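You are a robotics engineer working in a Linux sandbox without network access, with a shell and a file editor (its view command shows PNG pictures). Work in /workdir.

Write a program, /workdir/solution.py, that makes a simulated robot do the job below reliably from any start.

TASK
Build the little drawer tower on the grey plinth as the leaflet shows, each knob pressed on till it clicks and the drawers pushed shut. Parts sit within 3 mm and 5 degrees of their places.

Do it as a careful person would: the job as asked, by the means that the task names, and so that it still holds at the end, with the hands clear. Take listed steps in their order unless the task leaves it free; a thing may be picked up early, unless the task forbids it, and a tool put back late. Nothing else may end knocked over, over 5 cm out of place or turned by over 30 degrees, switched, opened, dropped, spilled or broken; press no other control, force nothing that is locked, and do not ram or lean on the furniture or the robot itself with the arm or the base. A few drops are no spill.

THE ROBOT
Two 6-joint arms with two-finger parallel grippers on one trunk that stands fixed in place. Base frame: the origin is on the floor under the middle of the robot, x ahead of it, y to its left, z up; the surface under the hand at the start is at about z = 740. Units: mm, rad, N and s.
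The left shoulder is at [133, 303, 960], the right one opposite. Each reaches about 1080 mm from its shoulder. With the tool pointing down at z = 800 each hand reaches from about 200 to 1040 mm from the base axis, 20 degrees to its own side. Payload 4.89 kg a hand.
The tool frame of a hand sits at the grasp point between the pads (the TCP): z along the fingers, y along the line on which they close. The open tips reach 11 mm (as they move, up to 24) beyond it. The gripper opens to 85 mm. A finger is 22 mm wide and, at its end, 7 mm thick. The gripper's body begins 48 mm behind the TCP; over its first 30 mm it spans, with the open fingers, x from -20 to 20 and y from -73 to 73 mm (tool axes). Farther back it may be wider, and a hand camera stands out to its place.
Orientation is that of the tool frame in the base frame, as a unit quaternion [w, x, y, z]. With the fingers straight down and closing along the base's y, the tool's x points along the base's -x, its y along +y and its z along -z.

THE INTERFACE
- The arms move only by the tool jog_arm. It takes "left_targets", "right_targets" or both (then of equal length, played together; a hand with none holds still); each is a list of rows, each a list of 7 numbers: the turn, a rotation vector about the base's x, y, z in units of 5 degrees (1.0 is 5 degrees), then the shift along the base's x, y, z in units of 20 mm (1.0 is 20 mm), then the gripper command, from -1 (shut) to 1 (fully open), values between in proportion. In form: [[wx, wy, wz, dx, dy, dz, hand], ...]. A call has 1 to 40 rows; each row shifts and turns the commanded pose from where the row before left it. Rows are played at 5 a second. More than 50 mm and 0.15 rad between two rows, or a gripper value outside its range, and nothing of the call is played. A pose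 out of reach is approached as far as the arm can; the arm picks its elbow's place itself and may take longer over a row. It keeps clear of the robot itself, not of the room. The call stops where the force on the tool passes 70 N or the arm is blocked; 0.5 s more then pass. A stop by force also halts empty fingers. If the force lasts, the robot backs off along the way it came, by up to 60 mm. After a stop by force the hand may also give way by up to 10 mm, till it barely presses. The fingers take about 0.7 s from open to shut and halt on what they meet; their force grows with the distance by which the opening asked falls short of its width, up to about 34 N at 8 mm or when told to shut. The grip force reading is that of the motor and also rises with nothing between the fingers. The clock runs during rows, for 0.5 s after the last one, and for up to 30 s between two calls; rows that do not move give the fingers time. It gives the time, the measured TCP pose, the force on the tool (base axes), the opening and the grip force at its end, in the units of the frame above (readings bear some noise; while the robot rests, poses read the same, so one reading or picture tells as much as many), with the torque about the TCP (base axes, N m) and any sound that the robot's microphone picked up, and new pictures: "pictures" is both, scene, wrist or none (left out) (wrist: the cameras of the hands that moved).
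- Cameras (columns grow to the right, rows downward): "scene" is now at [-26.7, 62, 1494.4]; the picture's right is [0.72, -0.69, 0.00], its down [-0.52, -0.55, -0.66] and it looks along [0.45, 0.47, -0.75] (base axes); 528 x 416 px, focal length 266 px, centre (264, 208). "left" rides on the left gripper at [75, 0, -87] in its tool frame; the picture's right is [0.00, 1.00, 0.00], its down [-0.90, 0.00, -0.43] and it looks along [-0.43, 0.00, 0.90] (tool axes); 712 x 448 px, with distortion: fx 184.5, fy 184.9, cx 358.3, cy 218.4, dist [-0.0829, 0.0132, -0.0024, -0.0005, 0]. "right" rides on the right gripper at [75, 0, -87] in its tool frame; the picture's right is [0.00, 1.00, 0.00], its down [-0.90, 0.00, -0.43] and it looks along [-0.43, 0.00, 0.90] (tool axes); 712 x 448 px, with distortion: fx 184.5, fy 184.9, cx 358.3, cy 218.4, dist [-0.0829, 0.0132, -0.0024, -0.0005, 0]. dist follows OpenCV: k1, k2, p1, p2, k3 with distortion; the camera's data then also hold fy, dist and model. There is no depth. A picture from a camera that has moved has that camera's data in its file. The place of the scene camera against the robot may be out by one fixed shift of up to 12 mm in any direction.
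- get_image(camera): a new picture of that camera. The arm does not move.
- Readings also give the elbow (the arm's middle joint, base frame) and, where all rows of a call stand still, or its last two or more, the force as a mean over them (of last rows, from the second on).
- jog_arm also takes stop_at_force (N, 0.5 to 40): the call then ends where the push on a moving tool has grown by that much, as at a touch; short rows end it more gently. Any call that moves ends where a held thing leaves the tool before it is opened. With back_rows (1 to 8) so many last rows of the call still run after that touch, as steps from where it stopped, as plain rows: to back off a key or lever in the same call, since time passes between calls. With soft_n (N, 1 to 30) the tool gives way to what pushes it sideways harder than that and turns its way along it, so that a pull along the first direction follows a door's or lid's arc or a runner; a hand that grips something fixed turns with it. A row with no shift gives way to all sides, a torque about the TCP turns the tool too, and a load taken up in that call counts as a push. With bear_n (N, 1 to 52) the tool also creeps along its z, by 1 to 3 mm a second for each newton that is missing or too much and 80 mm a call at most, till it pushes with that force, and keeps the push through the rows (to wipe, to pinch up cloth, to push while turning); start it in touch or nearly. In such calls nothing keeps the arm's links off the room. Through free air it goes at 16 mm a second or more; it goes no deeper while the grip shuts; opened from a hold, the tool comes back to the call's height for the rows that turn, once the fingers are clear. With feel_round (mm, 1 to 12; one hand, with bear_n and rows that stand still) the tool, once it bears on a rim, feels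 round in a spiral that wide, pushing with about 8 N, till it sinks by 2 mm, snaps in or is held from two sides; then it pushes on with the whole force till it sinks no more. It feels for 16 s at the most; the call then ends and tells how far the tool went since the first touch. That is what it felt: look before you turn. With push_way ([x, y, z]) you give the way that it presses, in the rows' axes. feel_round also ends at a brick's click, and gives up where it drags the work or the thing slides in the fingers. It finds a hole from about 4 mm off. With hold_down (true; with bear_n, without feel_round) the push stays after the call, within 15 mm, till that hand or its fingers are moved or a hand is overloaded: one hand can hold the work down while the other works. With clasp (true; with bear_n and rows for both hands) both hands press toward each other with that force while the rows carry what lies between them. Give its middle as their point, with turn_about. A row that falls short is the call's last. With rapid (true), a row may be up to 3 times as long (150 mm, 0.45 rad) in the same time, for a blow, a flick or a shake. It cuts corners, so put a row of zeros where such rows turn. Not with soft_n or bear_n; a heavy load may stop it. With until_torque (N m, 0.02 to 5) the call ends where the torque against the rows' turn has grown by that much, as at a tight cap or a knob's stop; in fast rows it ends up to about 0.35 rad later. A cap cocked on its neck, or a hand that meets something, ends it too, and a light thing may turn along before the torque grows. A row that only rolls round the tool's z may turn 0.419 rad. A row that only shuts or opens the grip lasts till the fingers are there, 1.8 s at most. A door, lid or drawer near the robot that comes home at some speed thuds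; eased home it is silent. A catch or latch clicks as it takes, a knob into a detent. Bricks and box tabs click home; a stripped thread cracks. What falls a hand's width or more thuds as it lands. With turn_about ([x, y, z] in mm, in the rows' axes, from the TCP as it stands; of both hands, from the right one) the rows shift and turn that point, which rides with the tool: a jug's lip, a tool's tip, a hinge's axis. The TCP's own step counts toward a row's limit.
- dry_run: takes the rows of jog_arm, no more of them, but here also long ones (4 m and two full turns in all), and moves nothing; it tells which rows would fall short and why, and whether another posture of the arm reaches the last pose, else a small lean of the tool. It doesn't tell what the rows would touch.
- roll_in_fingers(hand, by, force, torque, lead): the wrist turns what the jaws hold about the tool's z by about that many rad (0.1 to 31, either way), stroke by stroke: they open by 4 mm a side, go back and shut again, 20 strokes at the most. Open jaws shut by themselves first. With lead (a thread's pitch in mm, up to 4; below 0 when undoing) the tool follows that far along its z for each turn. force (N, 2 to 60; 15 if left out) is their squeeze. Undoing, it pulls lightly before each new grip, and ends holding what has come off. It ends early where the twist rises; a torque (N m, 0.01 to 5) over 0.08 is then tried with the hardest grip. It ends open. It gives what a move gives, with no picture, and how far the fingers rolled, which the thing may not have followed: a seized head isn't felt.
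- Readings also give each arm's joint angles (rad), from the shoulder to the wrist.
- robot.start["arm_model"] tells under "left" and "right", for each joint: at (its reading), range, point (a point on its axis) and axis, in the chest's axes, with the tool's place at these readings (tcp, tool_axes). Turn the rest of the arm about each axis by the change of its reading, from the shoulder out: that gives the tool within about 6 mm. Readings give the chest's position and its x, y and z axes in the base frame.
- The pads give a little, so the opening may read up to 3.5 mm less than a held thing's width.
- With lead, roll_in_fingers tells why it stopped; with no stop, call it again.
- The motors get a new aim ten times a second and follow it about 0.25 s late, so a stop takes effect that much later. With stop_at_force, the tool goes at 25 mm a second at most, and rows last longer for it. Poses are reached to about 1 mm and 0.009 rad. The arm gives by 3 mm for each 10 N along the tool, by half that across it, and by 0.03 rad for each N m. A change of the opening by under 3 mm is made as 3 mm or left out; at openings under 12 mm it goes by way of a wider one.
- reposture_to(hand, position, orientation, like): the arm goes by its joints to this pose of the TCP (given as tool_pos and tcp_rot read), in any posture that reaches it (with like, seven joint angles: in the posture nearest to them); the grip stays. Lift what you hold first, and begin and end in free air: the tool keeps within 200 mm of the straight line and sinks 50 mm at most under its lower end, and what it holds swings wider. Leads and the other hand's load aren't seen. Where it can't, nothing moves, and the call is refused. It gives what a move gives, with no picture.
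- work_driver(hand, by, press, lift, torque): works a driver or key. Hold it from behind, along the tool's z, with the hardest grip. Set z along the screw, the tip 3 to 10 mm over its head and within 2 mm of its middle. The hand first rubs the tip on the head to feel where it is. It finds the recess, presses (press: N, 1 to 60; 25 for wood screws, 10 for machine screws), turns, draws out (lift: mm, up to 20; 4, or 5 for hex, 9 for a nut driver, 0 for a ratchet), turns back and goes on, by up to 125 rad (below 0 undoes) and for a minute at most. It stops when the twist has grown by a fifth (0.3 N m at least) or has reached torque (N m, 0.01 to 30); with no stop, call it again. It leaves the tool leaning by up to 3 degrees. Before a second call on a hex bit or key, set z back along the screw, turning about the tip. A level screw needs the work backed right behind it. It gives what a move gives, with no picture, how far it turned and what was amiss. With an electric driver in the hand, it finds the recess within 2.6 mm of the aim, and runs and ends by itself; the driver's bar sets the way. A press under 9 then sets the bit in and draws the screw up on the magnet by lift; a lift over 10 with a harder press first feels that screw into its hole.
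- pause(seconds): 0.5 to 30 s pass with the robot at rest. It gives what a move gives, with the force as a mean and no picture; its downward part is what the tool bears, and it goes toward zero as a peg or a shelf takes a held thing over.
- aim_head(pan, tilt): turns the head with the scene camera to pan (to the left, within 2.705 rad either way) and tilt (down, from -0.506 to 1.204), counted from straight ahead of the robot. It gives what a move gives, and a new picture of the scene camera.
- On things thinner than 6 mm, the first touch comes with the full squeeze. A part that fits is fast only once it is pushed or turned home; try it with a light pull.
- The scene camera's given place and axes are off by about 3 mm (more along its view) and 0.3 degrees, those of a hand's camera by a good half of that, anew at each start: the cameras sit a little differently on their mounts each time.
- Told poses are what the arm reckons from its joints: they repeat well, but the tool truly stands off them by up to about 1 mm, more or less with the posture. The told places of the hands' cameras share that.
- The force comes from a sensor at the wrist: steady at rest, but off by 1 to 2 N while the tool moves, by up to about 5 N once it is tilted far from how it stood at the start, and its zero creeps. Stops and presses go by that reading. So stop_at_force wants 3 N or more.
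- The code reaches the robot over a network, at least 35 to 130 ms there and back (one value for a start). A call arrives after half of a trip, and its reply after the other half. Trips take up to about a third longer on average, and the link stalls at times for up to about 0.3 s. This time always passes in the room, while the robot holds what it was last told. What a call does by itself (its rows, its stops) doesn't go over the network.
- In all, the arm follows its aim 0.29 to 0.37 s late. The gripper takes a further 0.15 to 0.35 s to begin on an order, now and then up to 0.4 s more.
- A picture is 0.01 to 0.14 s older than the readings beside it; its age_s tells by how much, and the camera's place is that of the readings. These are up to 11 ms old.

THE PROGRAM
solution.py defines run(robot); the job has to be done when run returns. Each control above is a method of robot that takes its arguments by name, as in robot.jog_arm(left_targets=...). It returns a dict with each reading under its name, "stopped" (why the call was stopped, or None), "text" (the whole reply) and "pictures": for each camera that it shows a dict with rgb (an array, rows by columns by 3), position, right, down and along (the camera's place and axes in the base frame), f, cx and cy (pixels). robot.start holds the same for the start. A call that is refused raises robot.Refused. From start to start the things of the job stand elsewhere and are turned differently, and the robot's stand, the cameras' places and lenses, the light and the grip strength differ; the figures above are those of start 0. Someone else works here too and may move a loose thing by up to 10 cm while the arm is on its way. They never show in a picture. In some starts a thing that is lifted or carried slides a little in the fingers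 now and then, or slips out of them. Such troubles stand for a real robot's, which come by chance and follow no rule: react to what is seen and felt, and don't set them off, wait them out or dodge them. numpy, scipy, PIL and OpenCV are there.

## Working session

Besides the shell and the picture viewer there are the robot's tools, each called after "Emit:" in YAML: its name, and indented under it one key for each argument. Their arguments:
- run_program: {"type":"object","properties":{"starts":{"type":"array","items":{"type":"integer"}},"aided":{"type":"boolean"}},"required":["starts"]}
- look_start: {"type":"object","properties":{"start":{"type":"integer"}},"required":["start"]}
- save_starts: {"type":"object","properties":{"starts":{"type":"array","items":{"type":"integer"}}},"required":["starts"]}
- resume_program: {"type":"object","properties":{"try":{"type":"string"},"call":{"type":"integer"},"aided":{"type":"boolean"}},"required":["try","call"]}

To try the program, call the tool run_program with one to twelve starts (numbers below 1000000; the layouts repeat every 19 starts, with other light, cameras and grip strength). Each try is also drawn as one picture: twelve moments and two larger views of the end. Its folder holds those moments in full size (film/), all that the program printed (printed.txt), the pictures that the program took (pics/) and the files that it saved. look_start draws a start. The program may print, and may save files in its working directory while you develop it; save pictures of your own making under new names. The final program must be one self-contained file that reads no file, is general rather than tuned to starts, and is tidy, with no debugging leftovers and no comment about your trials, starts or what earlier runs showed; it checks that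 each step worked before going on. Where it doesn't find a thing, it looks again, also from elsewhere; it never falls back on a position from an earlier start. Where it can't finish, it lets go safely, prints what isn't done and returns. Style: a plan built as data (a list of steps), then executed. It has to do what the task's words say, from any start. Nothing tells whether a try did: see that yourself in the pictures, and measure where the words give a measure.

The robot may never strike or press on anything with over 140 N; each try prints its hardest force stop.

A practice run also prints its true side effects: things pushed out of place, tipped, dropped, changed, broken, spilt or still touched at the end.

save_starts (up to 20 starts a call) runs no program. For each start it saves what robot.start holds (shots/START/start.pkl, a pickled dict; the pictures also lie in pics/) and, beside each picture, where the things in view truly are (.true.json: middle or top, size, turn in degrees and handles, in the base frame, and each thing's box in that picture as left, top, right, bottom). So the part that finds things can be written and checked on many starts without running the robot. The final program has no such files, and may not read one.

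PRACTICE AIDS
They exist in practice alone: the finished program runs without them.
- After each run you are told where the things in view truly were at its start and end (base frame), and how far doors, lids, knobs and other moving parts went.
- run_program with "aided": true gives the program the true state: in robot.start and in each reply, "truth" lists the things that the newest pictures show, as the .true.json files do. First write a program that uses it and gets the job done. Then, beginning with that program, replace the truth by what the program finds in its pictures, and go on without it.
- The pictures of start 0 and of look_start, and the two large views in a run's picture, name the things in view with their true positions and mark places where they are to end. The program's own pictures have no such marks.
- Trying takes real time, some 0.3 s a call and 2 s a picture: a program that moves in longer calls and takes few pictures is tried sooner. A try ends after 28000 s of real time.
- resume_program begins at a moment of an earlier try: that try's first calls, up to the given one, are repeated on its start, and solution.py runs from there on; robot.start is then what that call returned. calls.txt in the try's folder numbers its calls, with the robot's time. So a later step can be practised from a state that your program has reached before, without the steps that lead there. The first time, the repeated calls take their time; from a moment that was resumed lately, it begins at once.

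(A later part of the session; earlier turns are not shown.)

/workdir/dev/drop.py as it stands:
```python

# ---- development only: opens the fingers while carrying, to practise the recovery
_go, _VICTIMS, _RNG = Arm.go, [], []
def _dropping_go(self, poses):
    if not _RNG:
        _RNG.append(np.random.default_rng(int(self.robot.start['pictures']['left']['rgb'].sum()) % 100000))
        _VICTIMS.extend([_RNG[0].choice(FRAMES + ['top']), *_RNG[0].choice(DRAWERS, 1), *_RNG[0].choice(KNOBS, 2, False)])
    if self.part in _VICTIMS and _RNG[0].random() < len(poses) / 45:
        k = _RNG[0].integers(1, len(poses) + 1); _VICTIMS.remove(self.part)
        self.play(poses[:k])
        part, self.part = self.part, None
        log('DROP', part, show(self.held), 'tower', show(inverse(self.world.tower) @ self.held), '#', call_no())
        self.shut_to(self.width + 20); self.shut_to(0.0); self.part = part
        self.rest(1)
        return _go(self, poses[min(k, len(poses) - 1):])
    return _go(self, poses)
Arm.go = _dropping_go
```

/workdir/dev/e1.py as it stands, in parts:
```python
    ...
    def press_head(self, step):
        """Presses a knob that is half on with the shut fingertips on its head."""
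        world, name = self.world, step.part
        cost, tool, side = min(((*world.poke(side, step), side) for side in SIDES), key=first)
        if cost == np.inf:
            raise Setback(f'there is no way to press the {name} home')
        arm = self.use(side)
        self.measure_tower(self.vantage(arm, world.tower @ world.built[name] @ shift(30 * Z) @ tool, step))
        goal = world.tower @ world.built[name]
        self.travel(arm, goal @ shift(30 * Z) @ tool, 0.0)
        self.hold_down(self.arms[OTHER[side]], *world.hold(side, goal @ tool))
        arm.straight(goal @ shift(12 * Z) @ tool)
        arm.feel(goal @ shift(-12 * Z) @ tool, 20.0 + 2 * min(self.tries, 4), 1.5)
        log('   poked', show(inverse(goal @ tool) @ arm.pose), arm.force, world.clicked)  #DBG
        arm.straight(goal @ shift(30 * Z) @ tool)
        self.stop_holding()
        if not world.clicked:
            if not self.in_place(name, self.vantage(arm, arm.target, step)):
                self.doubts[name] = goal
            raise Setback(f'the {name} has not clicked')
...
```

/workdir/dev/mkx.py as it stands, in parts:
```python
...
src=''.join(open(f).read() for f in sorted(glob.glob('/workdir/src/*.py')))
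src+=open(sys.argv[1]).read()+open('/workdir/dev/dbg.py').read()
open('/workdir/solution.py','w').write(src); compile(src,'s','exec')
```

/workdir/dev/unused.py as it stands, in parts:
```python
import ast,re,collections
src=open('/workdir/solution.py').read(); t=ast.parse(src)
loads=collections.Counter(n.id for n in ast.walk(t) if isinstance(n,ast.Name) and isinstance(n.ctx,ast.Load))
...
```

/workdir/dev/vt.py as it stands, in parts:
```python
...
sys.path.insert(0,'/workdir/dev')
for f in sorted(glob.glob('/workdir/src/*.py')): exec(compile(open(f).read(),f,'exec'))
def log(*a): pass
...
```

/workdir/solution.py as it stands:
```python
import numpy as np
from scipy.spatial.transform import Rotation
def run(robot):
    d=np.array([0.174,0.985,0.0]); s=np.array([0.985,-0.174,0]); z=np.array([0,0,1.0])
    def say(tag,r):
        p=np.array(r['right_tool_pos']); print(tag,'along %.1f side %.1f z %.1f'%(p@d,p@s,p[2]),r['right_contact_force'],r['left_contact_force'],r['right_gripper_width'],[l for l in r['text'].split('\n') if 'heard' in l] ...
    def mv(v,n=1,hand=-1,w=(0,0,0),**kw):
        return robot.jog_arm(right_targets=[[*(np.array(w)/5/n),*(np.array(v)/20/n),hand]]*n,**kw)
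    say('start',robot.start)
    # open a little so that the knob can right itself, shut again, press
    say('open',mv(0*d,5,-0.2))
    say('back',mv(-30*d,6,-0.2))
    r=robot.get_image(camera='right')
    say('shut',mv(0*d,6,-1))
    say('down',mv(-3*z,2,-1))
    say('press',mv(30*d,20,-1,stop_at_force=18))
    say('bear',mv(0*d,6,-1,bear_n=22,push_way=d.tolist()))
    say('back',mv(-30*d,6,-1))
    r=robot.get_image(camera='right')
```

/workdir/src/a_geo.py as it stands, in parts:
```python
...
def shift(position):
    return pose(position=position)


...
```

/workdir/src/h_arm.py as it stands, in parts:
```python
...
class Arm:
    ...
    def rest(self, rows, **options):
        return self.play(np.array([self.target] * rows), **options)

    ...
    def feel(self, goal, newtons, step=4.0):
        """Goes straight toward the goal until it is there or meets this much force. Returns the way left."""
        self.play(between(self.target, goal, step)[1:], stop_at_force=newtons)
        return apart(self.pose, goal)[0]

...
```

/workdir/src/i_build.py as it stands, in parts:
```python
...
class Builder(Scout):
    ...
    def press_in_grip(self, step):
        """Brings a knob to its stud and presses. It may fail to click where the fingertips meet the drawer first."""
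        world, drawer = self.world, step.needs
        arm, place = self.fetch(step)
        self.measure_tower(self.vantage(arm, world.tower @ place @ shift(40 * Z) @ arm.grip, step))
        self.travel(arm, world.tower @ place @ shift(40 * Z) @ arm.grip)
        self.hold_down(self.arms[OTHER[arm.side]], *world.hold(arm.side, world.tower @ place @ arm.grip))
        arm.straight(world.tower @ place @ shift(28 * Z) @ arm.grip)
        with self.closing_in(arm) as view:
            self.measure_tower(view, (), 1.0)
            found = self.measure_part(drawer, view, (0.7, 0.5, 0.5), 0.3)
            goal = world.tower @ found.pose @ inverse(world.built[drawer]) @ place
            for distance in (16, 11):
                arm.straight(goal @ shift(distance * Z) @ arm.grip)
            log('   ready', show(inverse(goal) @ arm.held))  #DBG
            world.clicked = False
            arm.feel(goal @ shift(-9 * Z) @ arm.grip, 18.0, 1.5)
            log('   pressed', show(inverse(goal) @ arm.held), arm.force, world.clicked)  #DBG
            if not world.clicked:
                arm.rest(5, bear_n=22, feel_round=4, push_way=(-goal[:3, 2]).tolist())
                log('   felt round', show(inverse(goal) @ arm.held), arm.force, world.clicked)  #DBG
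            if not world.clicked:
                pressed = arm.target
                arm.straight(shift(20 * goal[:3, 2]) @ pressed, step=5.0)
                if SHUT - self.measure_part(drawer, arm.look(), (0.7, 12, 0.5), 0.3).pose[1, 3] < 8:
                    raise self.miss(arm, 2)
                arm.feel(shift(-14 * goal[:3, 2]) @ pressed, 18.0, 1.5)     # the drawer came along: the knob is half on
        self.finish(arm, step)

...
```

```bash
cd /workdir && cat src/g_plan.py
```

```text
# ---------------------------------------------------------------- grips and strokes

Grips = namedtuple('Grips', 'poses costs opening width')       # tool poses in a part's axes
Way = namedtuple('Way', 'cost side grips grip origin goal')    # with the part's pose as it is taken and as it is left
Step = namedtuple('Step', 'action part level needs')           # needs: the part that must be in the tower before

SIDES, OTHER = ('left', 'right'), {'left': 'right', 'right': 'left'}
BACK, LIFT = shift([-70 * Z, -35 * Z, 0 * Z]), shift(70 * Z)
PAD, PINCH, STRADDLE = 11.0, 24.0, 36.0               # half a finger's width; openings around a wall and a knob
SHUT, PROUD = -55.7, 54.0                             # y of a shut drawer's front; how far it stands out when let go
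TILTS = (0, 15, -15, 30, -30, 40, -40, 50, -50, 58, -58)


def clear_grips(shape, poses, costs, opening, width):
    balls = np.vstack(hand_balls(opening))
    gaps = Obstacles(walls_of(shape)).gaps(carry(np.array(poses)[:, None] @ BACK, balls[:, :3]), balls[:, 3])
    clear = gaps.min((1, 2)) > -0.5
    return Grips(np.array(poses)[clear], np.array(costs)[clear], opening, width)


def reaching(rim, down, along, tilt, flip, depth, width=0.0):
    """The tool with its fingertips this deep beyond a point on a rim, tilted along the rim."""
    cos, sin, _ = heading(tilt)
    tips = aim(along * sin + down * cos, flip * along, rim + (depth - PAD * abs(sin)) * down)
    return tips @ shift(-fingertip(width) * Z)


def rim_grips(shape, offsets, depths, tilts=TILTS, walls=slice(4)):
    """Pinches on the walls of an open box. One that is both shallow and tilted lets the box sag."""
    poses, costs = [], []
    for wall in (w for w in walls_of(shape)[walls] if w.half[2] > 2):
        along = Y if wall.half[0] < 2 else X
        for offset, depth, tilt, flip in itertools.product(offsets, depths, tilts, (-1, 1)):
            poses.append(reaching(wall.pose[:3, 3] + offset * along + wall.half[2] * Z, -Z, along, tilt, flip, depth))
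            sag = (tilt / 45) ** 2 * (24 / depths[0]) ** 3 + (offset / 35) ** 2
            costs.append(0.3 * sag + 1 - depth / depths[0])
    return clear_grips(shape, poses, costs, PINCH, 2 * walls_of(shape)[0].half[0])


def spanning(shape, spots, down, along, depth, opening, width):
    """Grips across the whole thickness of a part, at some spots on it."""
    choices = list(itertools.product(np.array(spots), TILTS[:7], (-1, 1)))
    poses = [reaching(spot, down, along, tilt, flip, depth, width) for spot, tilt, flip in choices]
    return clear_grips(shape, poses, [0.4 * (tilt / 45) ** 2 for _, tilt, _ in choices], opening, width)


def pointings(choices, opening, width):
    """The tool at an angle to the z axis, the foremost corner of its fingertips at a place: (angle, place, cost)."""
    poses, costs = [], []
    for (angle, place, cost), flip in itertools.product(choices, (1, -1)):
        T = turn(Y, -angle) @ aim(-Z, flip * X)
        poses.append(shift(place - carry(T, np.array([[-flip * PAD * (angle > 0), 0, fingertip(width)]]))[0]) @ T)
        costs.append(cost + 1.0 * (flip < 0 < width))
    return Grips(np.array(poses), np.array(costs), opening, width)


def placed(grips, frames):
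    """The same grips in each of the frames."""
    poses = (frames[:, None] @ grips.poses).reshape(-1, 4, 4)
    return grips._replace(poses=poses, costs=np.tile(grips.costs, len(frames)))


GRIPS = {                                             # those with which a part can be built in
    FRAME: rim_grips(FRAME, (0, -25, 25), (24,)),
    TOP: rim_grips(TOP, (0, -30, 30), (11.5,)),
    DRAWER: rim_grips(DRAWER, (-18,), (25, 18), (30, 38, 45), slice(2)),
    KNOB: pointings([(45, (0, 0, 2.5), 0), (30, (-2.7, 0, 2.5), 0.3), (60, (2.7, 0, 2.5), 0.3), (60, (-2, 0, 2.5), 1)],
                    STRADDLE, 21.0),
}
SPARE_GRIPS = {                                       # others, with which it can be moved or turned over
    DRAWER: [spanning(DRAWER, grid((-39, 39), [0], [DRAWER_HEIGHT / 2]), Y, X, 24, 58.0, DRAWER_HEIGHT),
             rim_grips(DRAWER, (0, -20, 20), (24,)),
             placed(pointings([(45, (-1.5, 0, 1.2), 2)], PINCH, 5.6), aim(-Y, np.array([Z, -Z]), (0, 0, 20.4)))],
    KNOB: [placed(GRIPS[KNOB], shift([16.5 * Z]) @ turn(X, 180)), spanning(KNOB, [12.5 * Z], X, Z, 6, STRADDLE, 21.0)],
}
PUSHES = pointings([(45, (0, 0, 0), 0), (30, (0, 0, 0), 0.1), (55, (0, 0, 0), 0.1)], STRADDLE, STRADDLE)
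POKES = pointings([(45, (0, 0, 16), 0), (30, (0, 0, 16), 0.1), (55, (0, 0, 16), 0.1)], 0, 0)
HOLDS = pointings([(tilt, (-x, 0, 13), (tilt / 55) ** 2 + x / 50) for tilt in (0, 20, 40, 55) for x in (0, 20)], 0, 0)
STROKES = {                                           # a part's way to its seat, in the seat's axes
    FRAME: shift([30 * Z, 0 * Z]),
    TOP: shift([30 * Z, 0 * Z]),
    DRAWER: shift([(0, -distance, 1.8) for distance in (DRAWER_LENGTH + 18, 92, PROUD)]),
    KNOB: shift([30 * Z, 15 * Z, 0 * Z]),
}
PLAY = {                                              # mm and degrees: how far off a part is sought, and may be
    FRAME: (((1, 1, 2.5), (2, 2, 1)), (3, 2.5)),
    TOP: (((1, 1, 2.5), (2, 2, 1)), (3, 2.5)),
    DRAWER: (((1, 5, 2), (3, 1, 1)), (15, 8)),
    KNOB: ((1.5, 1), (4, 5)),
}


def seat(shape, level):
    """Where a part belongs, in the tower's axes."""
    floor = PLINTH_HEIGHT + STOREY * level
    if shape is KNOB:
        return aim(-Y, -Z, (0, SHUT, floor + FLOOR + DRAWER_HEIGHT / 2))
    return shift((0, SHUT, floor + FLOOR) if shape is DRAWER else (0, 0, floor))


def alike(name, T):
    """All the poses that are the same as T for this thing."""
    return T @ turn(Z, np.arange(0, 360, kind_of(name).period or 22.5))


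def fitting(side, frames, stroke, grips, obstacles, after=np.eye(4)):
    """The cost of each grip in each of the frames, along the stroke and back out."""
    tools = frames[:, None, None] @ stroke @ grips.poses[:, None]
    return strain(side, np.concatenate([after @ tools, tools[:, :, -1:] @ BACK[::-1]], 2), grips.opening, obstacles)


def some(grips, which):
    return grips._replace(poses=grips.poses[which], costs=grips.costs[which])


# ---------------------------------------------------------------- what is known of the desk

TRAYS = ['frame tray', 'drawer tray']


def on_desk(T):
    return aim(Z, T[:3, 0], (*T[:2, 3], DESK_HEIGHT))


class World:
    """The poses of the loose things, and the tower with the parts that are built into it."""

    def __init__(self):
        self.forget()

    def forget(self):
        self.loose, self.built, self.tower, self.parked = {}, {}, np.eye(4), {}
        self.clicked = False                          # whether a click was heard since a knob last came to its stud
        self.bounds = [block((-600, 2000), (-1500, 1800), (0, DESK_HEIGHT)), rod(-60, 0, (700, 1650), 130)]

    def copy(self):
        other = World()
        other.__dict__.update(self.__dict__, loose=dict(self.loose), built=dict(self.built))
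        return other

    def things(self, without=()):
        poses = {**self.loose, **{name: self.tower @ T for name, T in self.built.items()}}
        return [(shape_of(name), T) for name, T in poses.items() if name not in without]

    def solids(self, without=()):
        solids = [s for shape, T in self.things(without) for s in moved(walls_of(shape), T)]
        if 'leaflet' in self.loose:
            board = LEAFLET.solids[0]
            solids += moved([board._replace(half=board.half + 6), block((-215, 215), (50, 105), (0, 265))],
                            self.loose['leaflet'])
        return solids + self.bounds

    def obstacles(self, side, without=(), other=None, more=()):
        """What one arm must keep clear of; other: the other arm as solids, if it is not parked."""
        other = other or arm_solids(OTHER[side], self.parked[OTHER[side]], FULL_OPENING)
        return Obstacles([*self.solids(without), *other, *more])

    def middle(self, names):
        return np.mean([centre_of(shape_of(name), self.loose[name]) for name in names], 0)

    def footprint(self, names):
        return np.vstack([carry(self.loose[name], shape_of(name).corners) for name in names])

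    def fence(self):
        """Bounds the room a little beyond the things on the sides away from the robot; picks parking places."""
        trays, spread = self.footprint(TRAYS), self.footprint(TRAYS + ['leaflet'])
        for quarter in range(4):
            T = turn(Z, bearing(self.loose['frame tray'][:3, 0]) + 90 * quarter)
            edge, bases = (spread @ T[:3, 0]).max(), max(MOUNT * MIRROR[side] @ T[:3, 0] for side in SIDES)
            wall = max((trays @ T[:3, 0]).max() + 190, edge + 20, bases + 340)
            if edge > bases:
                self.bounds = self.bounds + moved([block((edge + 15, 3000), (-3000, 3000), (0, DESK_HEIGHT + 115)),
                                                   block((wall, 3000), (-3000, 3000), (0, 3000))], T)
        for side in SIDES:
            out = heading(np.arange(70, -30, -10)) * MIRROR[side]
            T = aim(-Z + 0 * out, -out, MOUNT * MIRROR[side] + 400 * out + 180 * Z)
            costs = strain(side, T[:, None], FULL_OPENING, Obstacles(self.solids())) + 0.02 * np.arange(len(T))
            self.parked[side] = joints_for(side, T[costs.argmin()])

    def floor_under(self, points):
        """The height of the desk or tray under each point."""
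        heights = np.full(points.shape[:-1], DESK_HEIGHT)
        for name in set(TRAYS) & set(self.loose):
            local = carry(inverse(self.loose[name]), points)
            heights[np.all(np.abs(local[..., :2]) < shape_of(name).half[:2], -1)] += TRAY_FLOOR
        return heights

    def settled(self, name, T):
        """The pose put level on the desk or a tray, if it is nearly so."""
        shape = shape_of(name)
        up = np.round(T[2, :3]) @ T[:3, :3].T
        level = pose(Rotation.from_rotvec(np.cross(up, Z)).as_matrix(), centre_of(shape, T))
        level = level @ shift(-centre_of(shape, T)) @ T
        corners = carry(level, shape.corners)
        floors = self.floor_under(corners)
        sink = floors[0] - corners[:, 2].min()
        return shift(sink * Z) @ level if up[2] > 0.998 and np.ptp(floors) == 0 and abs(sink) < 3.5 else T

    def free_for(self, name, poses, gap):
        """At which of the poses a part stands on the desk between the known things, this far from them."""
        points = carry(poses, skin(shape_of(name)))
        within = Delaunay(self.footprint(TRAYS + ['leaflet'])[:, :2]).find_simplex(points[..., :2]) >= 0
        points[..., 2] = np.maximum(points[..., 2], points[..., 2].min(-1, keepdims=True) + gap + 1)
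        return within.all(-1) & (Obstacles(self.solids([name])).gaps(points).min(-1) > gap)

    def free_lane(self, site, gap):
        """Whether the plinth can be slid from where it is to the site, whichever way round."""
        return self.free_for('plinth', between(self.nearest_end(site), site, 12, 7)[2:], gap).all()

    def nearest_end(self, site):
        ends = alike('plinth', self.tower)
        return ends[apart(ends, site)[1].argmin()]

    def perches(self, name, T, views):
        """Poses at which a part that fell from this pose may have come to lie on the tower."""
        sort, summit = kind_of(name), carry(self.tower, self.stack().corners)[:, 2].max()
        floor = summit - (2 * TOP.hollow.half[2] if sort.shape is KNOB else PEG / 2)
        lowered = shift((floor - carry(T, sort.shape.corners)[:, 2].min()) * Z) @ T
        seen = likely_places(sort.shape, lies_of(sort, 2), sort.likeness, views, self.tower[:3, 3], 65, 24, (), floor)
        return [lowered, *seen[:20]]

    def build(self, name, level):
        self.loose.pop(name, None)
        self.built[name] = seat(shape_of(name), level)

    def adopt(self, step):
        """Counts a loose part as built in if it is found in its place, a drawer if it lies well inside its bay."""
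        name, shape = step.part, shape_of(step.part)
        goals, now = alike(name, seat(shape, step.level)), inverse(self.tower) @ self.loose[name]
        mm, degrees = apart(goals, now)
        if shape is DRAWER:
            mm = np.linalg.norm(carry(inverse(goals) @ now, DRAWER_LENGTH * Y[None])[:, 0] * (1, 0.06, 1), axis=1)
        near = {FRAME: (2.5 * (step.level > 0), 2.5), TOP: (2.5, 2.5), DRAWER: (5.5, 12), KNOB: (5, 25)}[shape]
        if np.any((mm < near[0]) & (degrees < near[1])):
            self.build(name, step.level)
            self.built[name][1, 3] = now[1, 3] if shape is DRAWER else self.built[name][1, 3]

    def stack(self, without=()):
        return Stack([(shape_of(name), T) for name, T in self.built.items() if name not in without])

    def picks(self, name, side, grips):
        """For each grip, the cost of taking up a loose part with it, and the pose of the part to go by."""
        origins = alike(name, self.loose[name])
        costs = fitting(side, origins, np.eye(4)[None], grips, self.obstacles(side, [name]), LIFT)
        return costs.min(0) + grips.costs, origins[costs.argmin(0)]

    def placings(self, name, side, grips, goals, stroke):
        """The grips with which a part can go along the stroke to one of the goals, with their costs and goals."""
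        points = carry(goals[:, None] @ stroke, skin(shape_of(name)))
        loose = [s for shape, T in self.things([name, *self.built, *TRAYS]) for s in moved(walls_of(shape), T)]
        gaps = Obstacles(loose).gaps(points).min((1, 2))
        clear = (gaps > 3) & (Obstacles(self.solids([name, *self.built])).gaps(points).min((1, 2)) > -2)
        costs = np.full((len(goals), len(grips.poses)), np.inf)
        if clear.any() and costs.size:
            costs[clear] = fitting(side, goals[clear], stroke, grips, self.obstacles(side, [name]))
            costs[clear] += 6 * np.exp(-gaps[clear, None] / 6)
        good = np.isfinite(costs.min(0))
        return some(grips._replace(costs=grips.costs + costs.min(0)), good), goals[costs.argmin(0)[good]]

    def ways(self, name, goals, stroke, choice=None):
        """Ways to bring a part along the stroke to one of the goals, best first; choice: (side, grips) pairs."""
        ways = []
        for side, grips in choice or [(side, GRIPS[shape_of(name)]) for side in SIDES]:
            grips, ends = self.placings(name, side, grips, goals, stroke)
            if len(ends):
                costs, origins = self.picks(name, side, grips) if name in self.loose else (grips.costs, ends)
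                ways += [Way(cost, side, grips, *rest) for cost, *rest in zip(costs, grips.poses, origins, ends)]
        return sorted((way for way in ways if way.cost < np.inf), key=first)

    def homing(self, step, site):
        """The goals and the stroke of a step. The first frame, once seated, slides the plinth to the site."""
        shape = shape_of(step.part)
        if shape is FRAME and step.level == 0:
            slide = between(self.nearest_end(site), site, 20, 12) @ seat(FRAME, 0)
            return slide[:1], np.vstack([STROKES[FRAME], inverse(slide[0]) @ slide])
        goals = alike(step.part, self.tower @ seat(shape, step.level))
        return goals[goals[:, 2, 0] < -0.3] if shape is KNOB else goals, STROKES[shape]

    def nudge(self, side, frame, distance, grips, without=(), other=None):
        """The best way for an empty hand to come along the frame's z: its cost, and its last pose in the frame."""
        rolls = turn(Z, np.arange(0, 360, 22.5))
        stroke = shift(np.linspace(distance * Z, 0, 2 + int(distance / 16)))
        costs = grips.costs + fitting(side, frame @ rolls, stroke, grips, self.obstacles(side, without, other))
        roll, grip = np.unravel_index(costs.argmin(), costs.shape)
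        return costs[roll, grip], rolls[roll] @ grips.poses[grip]

    def standing_out(self, name):
        """How far from its bay a hand has to begin in order to push a drawer."""
        return max(SHUT - self.built[name][1, 3], PROUD) + 15

    def push(self, side, step):
        return self.nudge(side, self.tower @ seat(KNOB, step.level), self.standing_out(step.part), PUSHES,
                          [step.part, *(name for name in self.built if shape_of(name) is KNOB)])

    def hold(self, side, tool):
        """How the other hand best holds the tower down while this one presses a knob on, ending at this pose."""
        q = joints_for(side, shift(np.outer([0, -60], self.tower[:3, 1])) @ tool)
        presser = [s for each in q if np.isfinite(each).all() for s in arm_solids(side, each, STRADDLE)]
        return self.nudge(OTHER[side], self.tower @ seat(TOP, 3), 30, HOLDS, other=presser)

    def poke(self, side, step):
        """How a hand best presses on the head of a knob, counting the hold that goes with it."""
        frame = self.tower @ seat(KNOB, step.level)
        cost, tool = self.nudge(side, frame, 30, POKES, [step.part])
        return cost + self.hold(side, frame @ tool)[0], tool

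    def with_hold(self, ways):
        """The best of the ways to press a knob on, counting the hold that goes with each."""
        best = [way for side in SIDES for way in [w for w in ways if w.side == side][:2]]
        best = [way._replace(cost=way.cost + self.hold(way.side, way.goal @ way.grip)[0]) for way in best]
        return sorted((way for way in best if way.cost < np.inf), key=first)

    def free_places(self, name, rest, near):
        """Poses around a place at which a part can rest, out of the lane in front of the tower."""
        spots = near * (1, 1, 0) + grid(range(-480, 481, 40), range(-480, 481, 40), [0])
        spots[:, 2] = self.floor_under(spots)
        spots = spots[Obstacles(self.solids([name])).gaps(spots + 25 * Z) > 15]
        poses = (shift(spots)[:, None] @ turn(Z, np.arange(0, 360, 20.0)) @ rest).reshape(-1, 4, 4)
        crowded = self.copy()
        crowded.bounds = self.bounds + moved([block((-110, 110), (-330, 0), (0, 200))], self.tower)
        return poses[crowded.free_for(name, poses, 25.0 if shape_of(name) is KNOB else 12.0)]

    def stopover(self, name, near, onward=None, choice=None):
        """A way to set a part down in a free place, from where one of the onward (side, grips) can take it; or None."""
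        sort = kind_of(name)
        if not choice:
            kinds = [GRIPS[sort.shape], *SPARE_GRIPS.get(sort.shape, [])]
            choice = [(side, some(grips, np.isfinite(self.picks(name, side, grips)[0])))
                      for grips in kinds for side in SIDES]
        for rest in sort.rests:
            usable = [(side, some(grips, (rest @ grips.poses)[:, 2, 2] < -0.2)) for side, grips in choice]
            if not any(len(grips.poses) for _, grips in usable):
                continue
            poses = self.free_places(name, rest, near)
            costs = np.full(len(poses), np.inf if onward else 0.0)
            for side, grips in onward or ():
                grips = some(grips, (rest @ grips.poses)[:, 2, 2] < -0.2)
                grips = some(grips, np.argsort(grips.costs)[:6])
                if len(grips.poses) and len(poses):
                    picks = fitting(side, poses, np.eye(4)[None], grips, self.obstacles(side, [name]), LIFT)
                    costs = np.minimum(costs, (picks + grips.costs).min(1))
            costs += np.linalg.norm(poses[:, :3, 3] - near, axis=1) / 400
            ways = []
            for k in np.argsort(costs)[:min(np.isfinite(costs).sum(), 300)]:
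                stroke = inverse(poses[k]) @ shift([40 * Z, 0 * Z]) @ poses[k]
                found = self.ways(name, alike(name, poses[k]), stroke, usable)
                ways += [way._replace(cost=way.cost + costs[k]) for way in found[:1]]
                if len(ways) == 10:
                    break
            if ways:
                return min(ways, key=first)
        return None


# ---------------------------------------------------------------- the plan

FRAMES, KNOBS = ([f'{name} {n}' for n in (1, 2, 3)] for name in ('frame', 'knob'))
DRAWERS = ['pink drawer', 'teal drawer', 'purple drawer']     # from the bottom up, as the leaflet shows them
PARTS = [*FRAMES, 'top', *DRAWERS, *KNOBS]
USUAL_COST = {'stack': 0.1, 'slide in': 0.6, 'push shut': 0.4, 'press on': 3.4}     # even with plenty of room


def make_plan(world):
    """The job as a list of steps in the leaflet's order. Of like parts, one that is in no other's way goes last."""
    def in_turn(names):
        def cost(order):
            rest, total = world.copy(), 0
            for name in order:
                total += min(5, *(rest.picks(name, side, GRIPS[shape_of(name)])[0].min() for side in SIDES))
                del rest.loose[name]
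            return total
        return min(itertools.permutations(names), key=cost)

    storeys, drawers = ['plinth', *in_turn(FRAMES), 'top'], [(name, DRAWERS.index(name)) for name in in_turn(DRAWERS)]
    plan = [Step('stack', name, level, storeys[level]) for level, name in enumerate(storeys[1:])]
    for name, level in drawers:
        plan += [Step('slide in', name, level, 'top'), Step('push shut', name, level, name)]
    plan += [Step('press on', name, level, DRAWERS[level]) for level, name in enumerate(KNOBS)]
    return plan + [Step('push shut', name, level, name) for name, level in drawers]


def choose_site(world, plan):
    """The pose for the tower at which all steps go best, as near as may be to where the plinth lies."""
    stages, stage = [], world.copy()
    for step in dict.fromkeys(plan):
        grips, choice, base = GRIPS[shape_of(step.part)], [], np.inf
        for side in SIDES if step.part in stage.loose else ():
            costs = stage.picks(step.part, side, grips)[0]
            choice.append((side, some(grips, np.argsort(costs)[:min(np.isfinite(costs).sum(), 24)])))
            base = min(base, costs.min())
        stages.append((step, stage.copy(), choice, base))
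        stage.build(step.part, step.level)

    def cost_of(site, step, stage, choice, base):
        stage, grips = stage.copy(), GRIPS[shape_of(step.part)]
        stage.tower = stage.tower if step is plan[0] else site
        if step.action == 'push shut':
            return min(stage.push(side, step)[0] for side in SIDES)
        if step is plan[0] and not stage.free_lane(site, 3.5):
            return np.inf
        goals, stroke = stage.homing(step, site)
        if base == np.inf:
            placings = (stage.placings(step.part, side, grips, goals, stroke)[0] for side in SIDES)
            return min(each.costs.min(initial=np.inf) for each in placings)
        ways = stage.ways(step.part, goals, stroke, choice)
        ways = stage.with_hold(ways) if step.action == 'press on' else ways
        return ways[0].cost - base if ways else np.inf

    offsets = np.array(list(itertools.product(*[np.arange(-240, 241, 40)] * 2, [0])))
    sites = (shift(offsets)[:, None] @ world.tower @ turn(Z, np.arange(0, 360, 12.0))).reshape(-1, 4, 4)
    mm, degrees = apart(sites, world.tower)
    degrees = np.minimum(degrees, 180 - degrees)
    moving = mm / 100 + degrees / 60 + 0.3 * (mm + degrees > 1) + 1.5 * ((mm > 45) | (degrees > 27))
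    free = world.free_for('plinth', sites, 5.0) | (moving < 0.01)
    best, least = world.tower, np.inf
    for site, total in sorted(zip(sites[free], moving[free]), key=lambda pair: pair[1]):
        costs = []
        for entry in stages:
            if total + sum(costs) >= least or sum(costs) == np.inf:
                stages.insert(0, stages.pop(int(np.argmax(costs or [0]))))
                break
            costs.append(max(cost_of(site, *entry) - USUAL_COST[entry[0].action], 0))
        if len(costs) == len(stages) and total + sum(costs) < least:
            best, least = site, total + sum(costs)
    DBG.update(sites=free.sum(), least=least, parts=[(e[0].part, round(float(cost_of(best, *e)), 1)) for e in stages])  #DBG
    return best
DBG = {}  #DBG
```

```bash
cd /workdir && cat src/h_arm.py; sed -n 262,274p src/i_build.py; cat dev/dbg.py; cat dev/sb.sh
```

```text
# ---------------------------------------------------------------- moving an arm

SLIDES = [(0.7, 0.2, 0.1, 3), (4, 5, 0.1, 4), (2, 3, 5, 6), (9, 14, 0.1, 6)]     # mm, swing and sag in degrees, rounds


class Setback(Exception):
    """Something did not go as it should."""


class Arm:
    """One arm with its gripper and camera. `pose` is as measured; `target` is where the last row aimed."""

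    def __init__(self, robot, side, world, doubts):
        self.robot, self.side, self.world = robot, side, world
        self.doubts = doubts                          # where it notes a part that slips out, or a touch by the hand
        self.part = self.grip = self.taken = None     # the part held; the tool's pose in its axes; the Way of taking it
        self.sure = True                              # whether that grip can be trusted
        self.note(robot.start)
        self.target, self.opening = self.pose, self.width
        self.picture = robot.start['pictures'][side]
        self.lens = inverse(self.pose) @ camera_pose(self.picture)
        view = self.view(self.pose)
        fingers = fit(view.pads, self.pose, [view], 2.5, 0.1, axes=self.pose[:3, :3])
        if fingers.support > 0.5:
            self.lens = inverse(fingers.pose) @ view.camera

    def note(self, reply):
        w, x, y, z = reply[f'{self.side}_tcp_rot']
        self.pose = pose(Rotation.from_quat([x, y, z, w]).as_matrix(), reply[f'{self.side}_tool_pos'])
        self.width = reply[f'{self.side}_gripper_width']
        self.force = np.array(reply[f'{self.side}_contact_force'])
        self.world.clicked |= bool(re.search('^heard.*(snap|click)', reply.get('text', ''), re.MULTILINE))

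    @property
    def joints(self):
        near = joints_for(self.side, shift(np.outer([0, -3, -10], unit(self.target[:3, 3]))) @ self.target)
        return near[np.isfinite(near).all(1).argmax()]

    @property
    def held(self):
        """The pose of the part in the hand."""
        return self.pose @ inverse(self.grip)

    def solids(self):
        solids = arm_solids(self.side, self.joints, self.width)
        return solids + (moved(walls_of(shape_of(self.part)), self.held) if self.part else [])

    def play(self, poses, **options):
        """Goes through the poses, one in each row. Returns whether the arm went all the way."""
        poses = np.concatenate([self.target[None], poses])
        turns, shifts = twist(poses[:-1], poses[1:])
        hand = np.full(len(turns), min(2 * self.opening / FULL_OPENING - 1, 1))
        rows = np.column_stack([np.degrees(turns) / 5, shifts / 20, hand])
        for some_rows in np.array_split(rows, math.ceil(len(rows) / 40)):
            try:
                reply = self.robot.jog_arm(**{f'{self.side}_targets': some_rows.tolist()}, **options)
            except self.robot.Refused as refusal:
                self.target = self.pose
                raise Setback(f'a move was refused ({refusal})') from None
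            self.note(reply)
            if reply['stopped']:
                break
        turn_off, shift_off = twist(poses[-1], self.pose)
        self.target = self.pose
        if not reply['stopped'] and np.linalg.norm(shift_off) < 1.5:      # half of a small miss is the joints' play
            self.target = pose(Rotation.from_rotvec(-turn_off / 2).as_matrix() @ self.pose[:3, :3],
                               self.pose[:3, 3] - shift_off / 2)
        if self.part and self.width < 0.4 * self.taken.grips.width:
            name, self.part = self.part, None
            self.doubts[name] = self.held
            raise Setback(f'the {name} slipped out of the fingers')
        return not reply['stopped']

    def rest(self, rows, **options):
        return self.play(np.array([self.target] * rows), **options)

    def shut_to(self, opening):
        self.opening = opening
        self.rest(5)

    def go(self, poses):
        """Goes through the poses and makes sure that the hand has come to the last one, without touching anything."""
        way = np.concatenate([self.target[None], poses])
        went = self.play(poses)
        if not went or np.linalg.norm(self.force) > 10:
            self.doubts['hand'] = self.pose
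            row = apart(way, self.pose)[0].argmin()
            earlier = np.flatnonzero(apart(way[:row], self.pose)[0] > 30) if row else []
            self.play(between(self.target, way[max(earlier, default=0)])[1:])
            raise Setback(f'the {self.side} hand was stopped on its way')
        if 2 < apart(self.pose, poses[-1])[0] < 25:
            self.play(between(self.target, poses[-1])[[-1, -1]])
        mm, degrees = apart(self.pose, poses[-1])
        if mm > 4 or degrees > 2:
            raise Setback(f'the {self.side} hand did not arrive')

    def straight(self, *goals, step=25.0):
        legs = [between(a, b, step, 5.0)[1:] for a, b in zip([self.target, *goals], goals)]
        self.go(np.concatenate([rows for leg in legs for rows in (leg, leg[-1:])]))

    def follow(self, postures):
        legs = []
        for a, b in zip(postures, postures[1:]):
            fine = posture(self.side, np.linspace(a, b, 41))[0]
            mm, degrees = apart(fine[:-1], fine[1:])
            leg = posture(self.side, np.linspace(a, b, 2 + int(40 * max(mm.max() / 40, degrees.max() / 7.5))))[0]
            legs += [leg[1:], leg[-1:], leg[-1:]]
        self.go(np.concatenate(legs))

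    def feel(self, goal, newtons, step=4.0):
        """Goes straight toward the goal until it is there or meets this much force. Returns the way left."""
        self.play(between(self.target, goal, step)[1:], stop_at_force=newtons)
        return apart(self.pose, goal)[0]

    def grasp(self, name, way, goal):
        """Shuts the fingers on a part, and opens them again unless both the width and a picture bear the grip out."""
        self.shut_to(0.0)
        off, width = inverse(goal) @ self.pose, way.grips.width
        log('   width', self.width, 'at', show(off))  #DBG
        if max(width - 4, width / 2) < self.width < width + 3:
            grip = way.grip @ shift(off[:3, 3] * (1, 0, 1)) @ turn(Y, math.degrees(twist(np.eye(4), off)[0][1]))
            self.part, self.taken, self.sure = name, way._replace(grip=grip), True
            self.look()
        if not (self.part and self.sure):
            self.part = None
            self.shut_to(way.grips.opening)

    def release(self):
        """Opens the fingers and draws them back."""
        self.part = None
        self.shut_to(self.taken.grips.opening)
        self.straight(self.target @ BACK[0], step=15.0)

    def hold(self):
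        """The present grip as the only choice for the planner."""
        return [(self.side, self.taken.grips._replace(poses=self.grip[None], costs=np.zeros(1)))]

    def view(self, tool):
        """The last picture with the geometry that it has when the tool is at this pose."""
        view = View(self.picture, tool, self.lens, self.width)
        view.load = [(shape_of(self.part), tool @ inverse(self.grip))] if self.part else []
        return view

    def look(self):
        self.picture = self.robot.get_image(camera=self.side)['pictures'][self.side]
        if self.part:
            self.gauge()
        return self.view(self.pose)

    def gauge(self):
        """Measures how the part lies in the fingers: much as it was taken, unless the picture shows that it slid."""
        shape, view = shape_of(self.part), View(self.picture, self.pose, self.lens, self.width)
        guess, pinch = self.pose @ inverse(self.taken.grip), self.pose[:3, 3] + 15 * self.pose[:3, 2]
        axes = aim(self.pose[:3, 1], centre_of(shape, guess) - view.eye)[:3, :3]
        around = neighbours(shape, guess, self.world.things([self.part]))
        shows = 0.05 if shape is KNOB else 1.0        # the picture tells neither a knob's distance nor its lean
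        best, *others = (fit(shape, guess, [view], (mm * shows, mm, 0.08), shows * np.array([sag, sag, swing]), around,
                             axes, rounds, pinch) for mm, swing, sag, rounds in SLIDES)
        for found in others:
            slide = np.abs(carry(found.pose, shape.corners) - carry(best.pose, shape.corners)).max()
            if found.support > best.support + (0.05 if slide > 2 else 0.12):
                log('   SLID', f'{best.support:.2f} {found.support:.2f}', show(inverse(self.pose) @ found.pose @ self.taken.grip))  #DBG
                best, self.taken = found, self.taken._replace(grip=inverse(found.pose) @ self.pose)
        log('   in hand', self.part, f'{best.support:.2f}', [round(float(f.support), 2) for f in others], round(best.seen), 'off', show(self.taken.grip @ inverse(self.pose) @ best.pose), 'w', self.width)  #DBG
        self.grip, self.sure = inverse(best.pose) @ self.pose, self.sure and best.support > 0.4
        self.misses = 0                               # how often the present part has failed to go in
        self.trouble = None                           # the last setback

    def persist(self, action, *arguments):
        """Does something, and again after each setback. Returns whether it came to an end."""
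        self.misses = 0
        for self.tries in range(TRIES):
            try:
                action(*arguments)
                return True
            except Setback as setback:
                log('SETBACK', call_no(), setback)  #DBG
                self.trouble = setback


# ---- development only
import pickle as _pickle, time as _time
_TRUTH, _CALLS = {}, []
_LOG = open('log.txt', 'w')
def log(*a): print(*a, file=_LOG, flush=True)
def call_no(): return _CALLS[0].n
def show(T):
    return '(' + ' '.join(f'{v:.1f}' for v in T[:3, 3]) + '|' + ' '.join(f'{v:.1f}' for v in np.degrees(Rotation.from_matrix(T[:3, :3]).as_rotvec())) + ')'
def true_error(name, T):
    key = {'plinth': 'grey plinth', 'top': 'tower top'}.get(name, 'tower frame' if name.startswith('frame ') and 'tray' not in name else 'drawer knob' if 'knob' in name else name)
    ts = [t for t in _TRUTH.get('now', []) if t['name'].endswith(key)]
    if not ts: return ''
    c = centre_of(kind_of(name).shape, T)
    t = min(ts, key=lambda t: np.linalg.norm(c - t['centre']))
    return f"[true off {np.round(c - t['centre'], 1)} yaw {(bearing(T[:3, 0]) - t.get('yaw', 0) + 180) % 360 - 180:.1f}]"
class _Recorder:
    def __init__(self, robot):
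        self.robot, self.start, self.Refused, self.n = robot, robot.start, robot.Refused, 0
        self.file = open('replies.pkl', 'wb'); self.keep('start', {}, robot.start)
    def keep(self, name, kw, reply):
        _pickle.dump((name, kw, dict(reply)), self.file); self.file.flush()
        if reply.get('truth'):
            new = reply['truth']; names = {t['name'] for t in new}
            _TRUTH['now'] = new + [t for t in _TRUTH.get('now', []) if t['name'] not in names or 'knob' in t['name'] or 'frame' in t['name']][:60]
    def __getattr__(self, name):
        def call(**kw):
            reply = getattr(self.robot, name)(**kw); self.n += 1; self.keep(name, kw, reply)
            extra = [l for l in reply['text'].split('\n') if not l.startswith(('clock', 'left_', 'right_', 'chest', 'head pan', 'left joints', 'right joints', 'left picture', 'right picture', 'stopped in'))] if name != 'get_image' else []
            if extra or reply.get('stopped'): log(f'      #{self.n}', (reply.get('stopped') or '').replace('the force on the tool changed by as much as was asked; the commanded pose now lies on the row', 'force')[:150 if 'as was asked' not in (reply.get('stopped') or '') else 40], '|', ' / '.join(extra)[:250])
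            return reply
        return call
_run = run
def run(robot):
    t = _time.process_time(); r = _Recorder(robot); _CALLS.append(r)
    try: _run(r)
    finally: log('calls', r.n, 'cpu', round(_time.process_time() - t))
#!/bin/bash
for d in /workdir/runs/$1_*; do echo "== ${d##*start} $(head -3 $d/printed.txt | tr '\n' ' ') clicks $(grep -c -E '(pressed|felt round).*True' $d/log.txt) slid $(grep -c SLID $d/log.txt)"; grep -E "SETBACK|thud" $d/log.txt | sed 's/SETBACK [0-9]* //' | uniq -c | cut -c5-110; done
```

```bash
cd /workdir && cat > dev/mk.py <<'EOF'
import glob,sys,re
src=''.join(open(f).read() for f in sorted(glob.glob('/workdir/src/*.py')))
if 'final' in sys.argv: src=''.join(l for l in src.splitlines(True) if '#DBG' not in l)
else: src+=open('/workdir/dev/dbg.py').read()
if 'drop' in sys.argv: src+=open('/workdir/dev/drop.py').read()
if 'soft' in sys.argv:   # development only: press too lightly in the grip, so that press_head has to finish
    for a,b in [("arm.feel(goal @ shift(-9 * Z) @ arm.grip, 18.0, 1.5)","arm.feel(goal @ shift(-9 * Z) @ arm.grip, 4.0, 1.0)"),
                ("            if not world.clicked:\n                arm.rest(5, bear_n=22","            if False:\n                arm.rest(5, bear_n=22"),
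                ("            if not world.clicked:\n                pressed = arm.target","            if False:\n                pressed = arm.target")]:
        assert src.count(a)==1,a
        src=src.replace(a,b)
open('/workdir/solution.py','w').write(src); compile(src,'s','exec'); print(len(src.splitlines()),'lines')
EOF
python dev/mk.py soft; grep -n -B3 -A25 "STEP press on knob 3" runs/030_start214/log.txt | cut -c1-220 | head -70
```

```text
2168 lines
321-   tower 0.63 0.63 132 change (0.0 1.7 -0.3|-0.2 0.1 -0.3)  
322-   check knob 2 0.72 7 (1.5 0.8 0.3|-0.1 0.3 -0.0)
323-   colour 0.97
324:STEP press on knob 3 2 purple drawer # 369
325-   found knob 3 0.46 [539. 248. 752.] [ 0.12 -0.18  0.98]
326-  refound knob 3 (539.7 247.1 743.8|-10.2 -6.6 -1.2) 
327-  take knob 3 right 5.27 grip (-9.4 0.0 27.5|166.3 0.0 68.9) # 390
328-   sharpen knob 3 0.79 7 change (-0.0 -2.3 -0.6|-0.1 0.1 -0.1) 
329-   width 20.4 at (0.0 0.0 0.2|-0.1 -0.0 0.1)
330-   in hand knob 3 0.74 [0.74, 0.74, 0.66] 4 off (0.2 -0.0 0.0|-0.0 -0.0 0.0) w 20.4
331-   SLID 0.46 0.82 (1.4 0.0 1.0|-0.0 0.0 -0.0)
332-   in hand knob 3 0.82 [0.82, 0.82, 0.83] 4 off (-0.0 0.0 0.0|-0.0 -0.0 0.0) w 20.4
333-   vantage -0.65 [ 0. 55. 90.  0.] # 399
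334-   in hand knob 3 0.72 [0.72, 0.73, 0.73] 4 off (-0.5 -0.0 -0.1|-0.0 -0.0 -0.0) w 20.8
335-   tower 0.60 0.60 214 change (0.8 -0.7 -0.2|0.2 -0.1 0.5)  
336-      #404 stopped in row 9 (left hand): force's li | 
337-   hold (-0.8 -0.2 0.7|0.1 -0.1 0.0) [-5.2 -5.3 35.4]
338-   in hand knob 3 0.73 [0.74, 0.74, 0.75] 4 off (-0.3 -0.0 -0.0|0.0 0.0 -0.0) w 20.8
339-   tower 0.64 0.64 140 change (-0.2 0.8 0.4|0.2 0.1 0.4)  
340-   check purple drawer 0.79 8 (0.7 -0.2 -0.0|-0.0 0.2 0.0)
341-   ready (-0.3 -0.3 11.2|0.1 0.2 -0.1)
342-      #410 stopped in row 10 (right hand): force's  | 
343-   pressed (0.1 0.7 3.5|0.1 0.0 -0.1) [ 0.  -0.2  0.1] False
344-      #411 stopped in row 5 (right hand): it sank and bears again, or is held from two sides; the commanded pose is now the measured one | the right tool went since the first touch: [-0.5, 5.8, 1.0]
345-   felt round (-0.7 -0.7 -2.6|0.2 -0.7 0.2) [-0.7 -3.5  1.4] False
346-   in hand knob 3 0.51 [0.61, 0.61, 0.61] 4 off (0.2 -0.0 0.0|-0.0 0.0 -0.0) w 20.8
347-   check purple drawer 0.82 12 (-0.2 -15.8 0.1|-0.3 -0.0 -0.0)
348-      #414 stopped in row 22 (right hand): force's  | 
349-   tower 0.65 0.65 167 change (0.1 1.4 -0.6|-0.1 -0.1 1.8)  
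```

Emit:
run_program:
  starts: [0,5,16,62]
  aided: true

```text
start 0: the program ran to its end; ended at 725 s after 320 calls; force stops 0; side effects: none; picture: runs/032_start0/film.png
truly, at the start (base frame, mm): grey plinth middle [540.0, 586.0, 748.0], turned 32.0 degrees; tower frame middle [357.0, 790.0, 770.0], turned -95.0 degrees; little pink drawer middle [467.0, 392.0, 803.0], turned -98.0 degrees; tower frame middle [371.0, 941.0, 770.0], turned -95.0 degrees; little teal drawer middle [551.0, 381.0, 803.0], turned -98.0 degrees; tower frame middle [509.0, 776.0, 770.0], turned -95.0 degrees; little purple drawer middle [383.0, 404.0, 803.0], turned -98.0 degrees; tower top middle [523.0, 927.0, 757.0], turned -95.0 degrees; drawer knob middle [383.0, 298.0, 752.0], turned 82.0 degrees; drawer knob middle [479.0, 253.0, 752.0], turned -51.0 degrees; drawer knob middle [463.0, 311.0, 752.0], turned 75.0 degrees; drawer tray middle [461.0, 353.0, 745.0], turned -98.0 degrees
truly, at the end (base frame, mm): grey plinth middle [545.0, 560.0, 748.0], turned 7.0 degrees; tower frame middle [545.0, 561.0, 822.0], turned 7.0 degrees; little pink drawer middle [546.0, 557.0, 773.0], turned 7.0 degrees; tower frame middle [545.0, 561.0, 868.0], turned 7.0 degrees; little teal drawer middle [546.0, 558.0, 819.0], turned 7.0 degrees; tower frame middle [545.0, 561.0, 776.0], turned 7.0 degrees; little purple drawer middle [545.0, 557.0, 865.0], turned 7.0 degrees; tower top middle [545.0, 561.0, 901.0], turned -173.0 degrees; drawer knob middle [553.0, 495.0, 773.0], turned -173.0 degrees; drawer knob middle [553.0, 495.0, 865.0], turned 7.0 degrees; drawer knob middle [554.0, 495.0, 819.0], turned 7.0 degrees

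start 5: the program ran to its end; ended at 1166 s after 506 calls; force stops 0; side effects: none; picture: runs/032_start5/film.png
truly, at the start (base frame, mm): grey plinth middle [443.0, 584.0, 748.0], turned 124.0 degrees; tower frame middle [369.0, 778.0, 770.0], turned -92.0 degrees; little pink drawer middle [447.0, 385.0, 803.0], turned -88.0 degrees; tower frame middle [374.0, 930.0, 770.0], turned -92.0 degrees; little teal drawer middle [532.0, 387.0, 803.0], turned -88.0 degrees; tower frame middle [521.0, 774.0, 770.0], turned -92.0 degrees; little purple drawer middle [362.0, 382.0, 803.0], turned -88.0 degrees; tower top middle [526.0, 926.0, 757.0], turned -92.0 degrees; drawer knob middle [380.0, 278.0, 752.0], turned 92.0 degrees; drawer knob middle [474.0, 291.0, 752.0], turned -63.0 degrees; drawer knob middle [539.0, 248.0, 753.0], turned 156.0 degrees; frame tray middle [447.0, 852.0, 745.0], turned -92.0 degrees
truly, at the end (base frame, mm): grey plinth middle [572.0, 573.0, 748.0], turned 174.0 degrees; tower frame middle [572.0, 574.0, 822.0], turned -6.0 degrees; little pink drawer middle [572.0, 570.0, 773.0], turned -6.0 degrees; tower frame middle [572.0, 574.0, 868.0], turned -6.0 degrees; little teal drawer middle [571.0, 570.0, 819.0], turned -6.0 degrees; tower frame middle [572.0, 573.0, 776.0], turned -6.0 degrees; little purple drawer middle [571.0, 570.0, 865.0], turned -7.0 degrees; tower top middle [572.0, 573.0, 901.0], turned -6.0 degrees; drawer knob middle [565.0, 507.0, 773.0], turned -5.0 degrees; drawer knob middle [564.0, 507.0, 819.0], turned 174.0 degrees; drawer knob middle [564.0, 507.0, 865.0], turned -7.0 degrees

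start 16: the program ran to its end; ended at 4386 s after 1271 calls; force stops 0; side effects: none; picture: runs/032_start16/film.png
truly, at the start (base frame, mm): grey plinth middle [442.0, 582.0, 748.0], turned 165.0 degrees; tower frame middle [384.0, 782.0, 770.0], turned -93.0 degrees; little pink drawer middle [452.0, 393.0, 803.0], turned -102.0 degrees; tower frame middle [391.0, 933.0, 770.0], turned -93.0 degrees; little teal drawer middle [630.0, 279.0, 799.0], turned -105.0 degrees; tower frame middle [535.0, 774.0, 770.0], turned -93.0 degrees; little purple drawer middle [369.0, 411.0, 803.0], turned -102.0 degrees; tower top middle [543.0, 926.0, 757.0], turned -93.0 degrees; drawer knob middle [361.0, 305.0, 752.0], turned 78.0 degrees; drawer knob middle [455.0, 269.0, 752.0], turned 98.0 degrees; drawer knob middle [405.0, 265.0, 752.0], turned 177.0 degrees; frame tray middle [463.0, 854.0, 745.0], turned -93.0 degrees; drawer tray middle [443.0, 354.0, 745.0], turned -102.0 degrees
truly, at the end (base frame, mm): grey plinth middle [607.0, 513.0, 748.0], turned 164.0 degrees; tower frame middle [607.0, 514.0, 822.0], turned -16.0 degrees; little pink drawer middle [607.0, 510.0, 773.0], turned -16.0 degrees; tower frame middle [608.0, 514.0, 868.0], turned -16.0 degrees; little teal drawer middle [607.0, 510.0, 819.0], turned -16.0 degrees; tower frame middle [607.0, 513.0, 776.0], turned -16.0 degrees; little purple drawer middle [607.0, 511.0, 865.0], turned -16.0 degrees; tower top middle [608.0, 514.0, 901.0], turned 164.0 degrees; drawer knob middle [589.0, 449.0, 819.0], turned 164.0 degrees; drawer knob middle [588.0, 447.0, 755.0], turned 94.0 degrees; drawer knob middle [541.0, 346.0, 754.0], turned 120.0 degrees
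Not done: press on the knob 1, as the knob 1 is not to be seen.
Not done: press on the knob 3, as the knob 3 is not to be seen.

start 62: the program ran to its end; ended at 669 s after 311 calls; force stops 0; side effects: none; picture: runs/032_start62/film.png
truly, at the start (base frame, mm): grey plinth middle [443.0, 584.0, 748.0], turned 124.0 degrees; tower frame middle [369.0, 778.0, 770.0], turned -92.0 degrees; little pink drawer middle [447.0, 385.0, 803.0], turned -88.0 degrees; tower frame middle [374.0, 930.0, 770.0], turned -92.0 degrees; little teal drawer middle [532.0, 387.0, 803.0], turned -88.0 degrees; tower frame middle [521.0, 774.0, 770.0], turned -92.0 degrees; little purple drawer middle [362.0, 382.0, 803.0], turned -88.0 degrees; tower top middle [526.0, 926.0, 757.0], turned -92.0 degrees; drawer knob middle [380.0, 278.0, 752.0], turned 92.0 degrees; drawer knob middle [474.0, 291.0, 752.0], turned -63.0 degrees; drawer knob middle [539.0, 248.0, 753.0], turned 156.0 degrees; frame tray middle [447.0, 852.0, 745.0], turned -92.0 degrees; drawer tray middle [448.0, 345.0, 745.0], turned -88.0 degrees
truly, at the end (base frame, mm): grey plinth middle [566.0, 548.0, 748.0], turned 171.0 degrees; tower frame middle [566.0, 549.0, 822.0], turned -9.0 degrees; little pink drawer middle [565.0, 545.0, 773.0], turned -9.0 degrees; tower frame middle [566.0, 549.0, 868.0], turned -9.0 degrees; little teal drawer middle [566.0, 545.0, 819.0], turned -9.0 degrees; tower frame middle [566.0, 548.0, 776.0], turned -9.0 degrees; little purple drawer middle [567.0, 545.0, 865.0], turned -9.0 degrees; tower top middle [566.0, 549.0, 901.0], turned 171.0 degrees; drawer knob middle [555.0, 483.0, 773.0], turned 171.0 degrees; drawer knob middle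 [557.0, 483.0, 865.0], turned 171.0 degrees; drawer knob middle [557.0, 483.0, 819.0], turned -9.0 degrees
```

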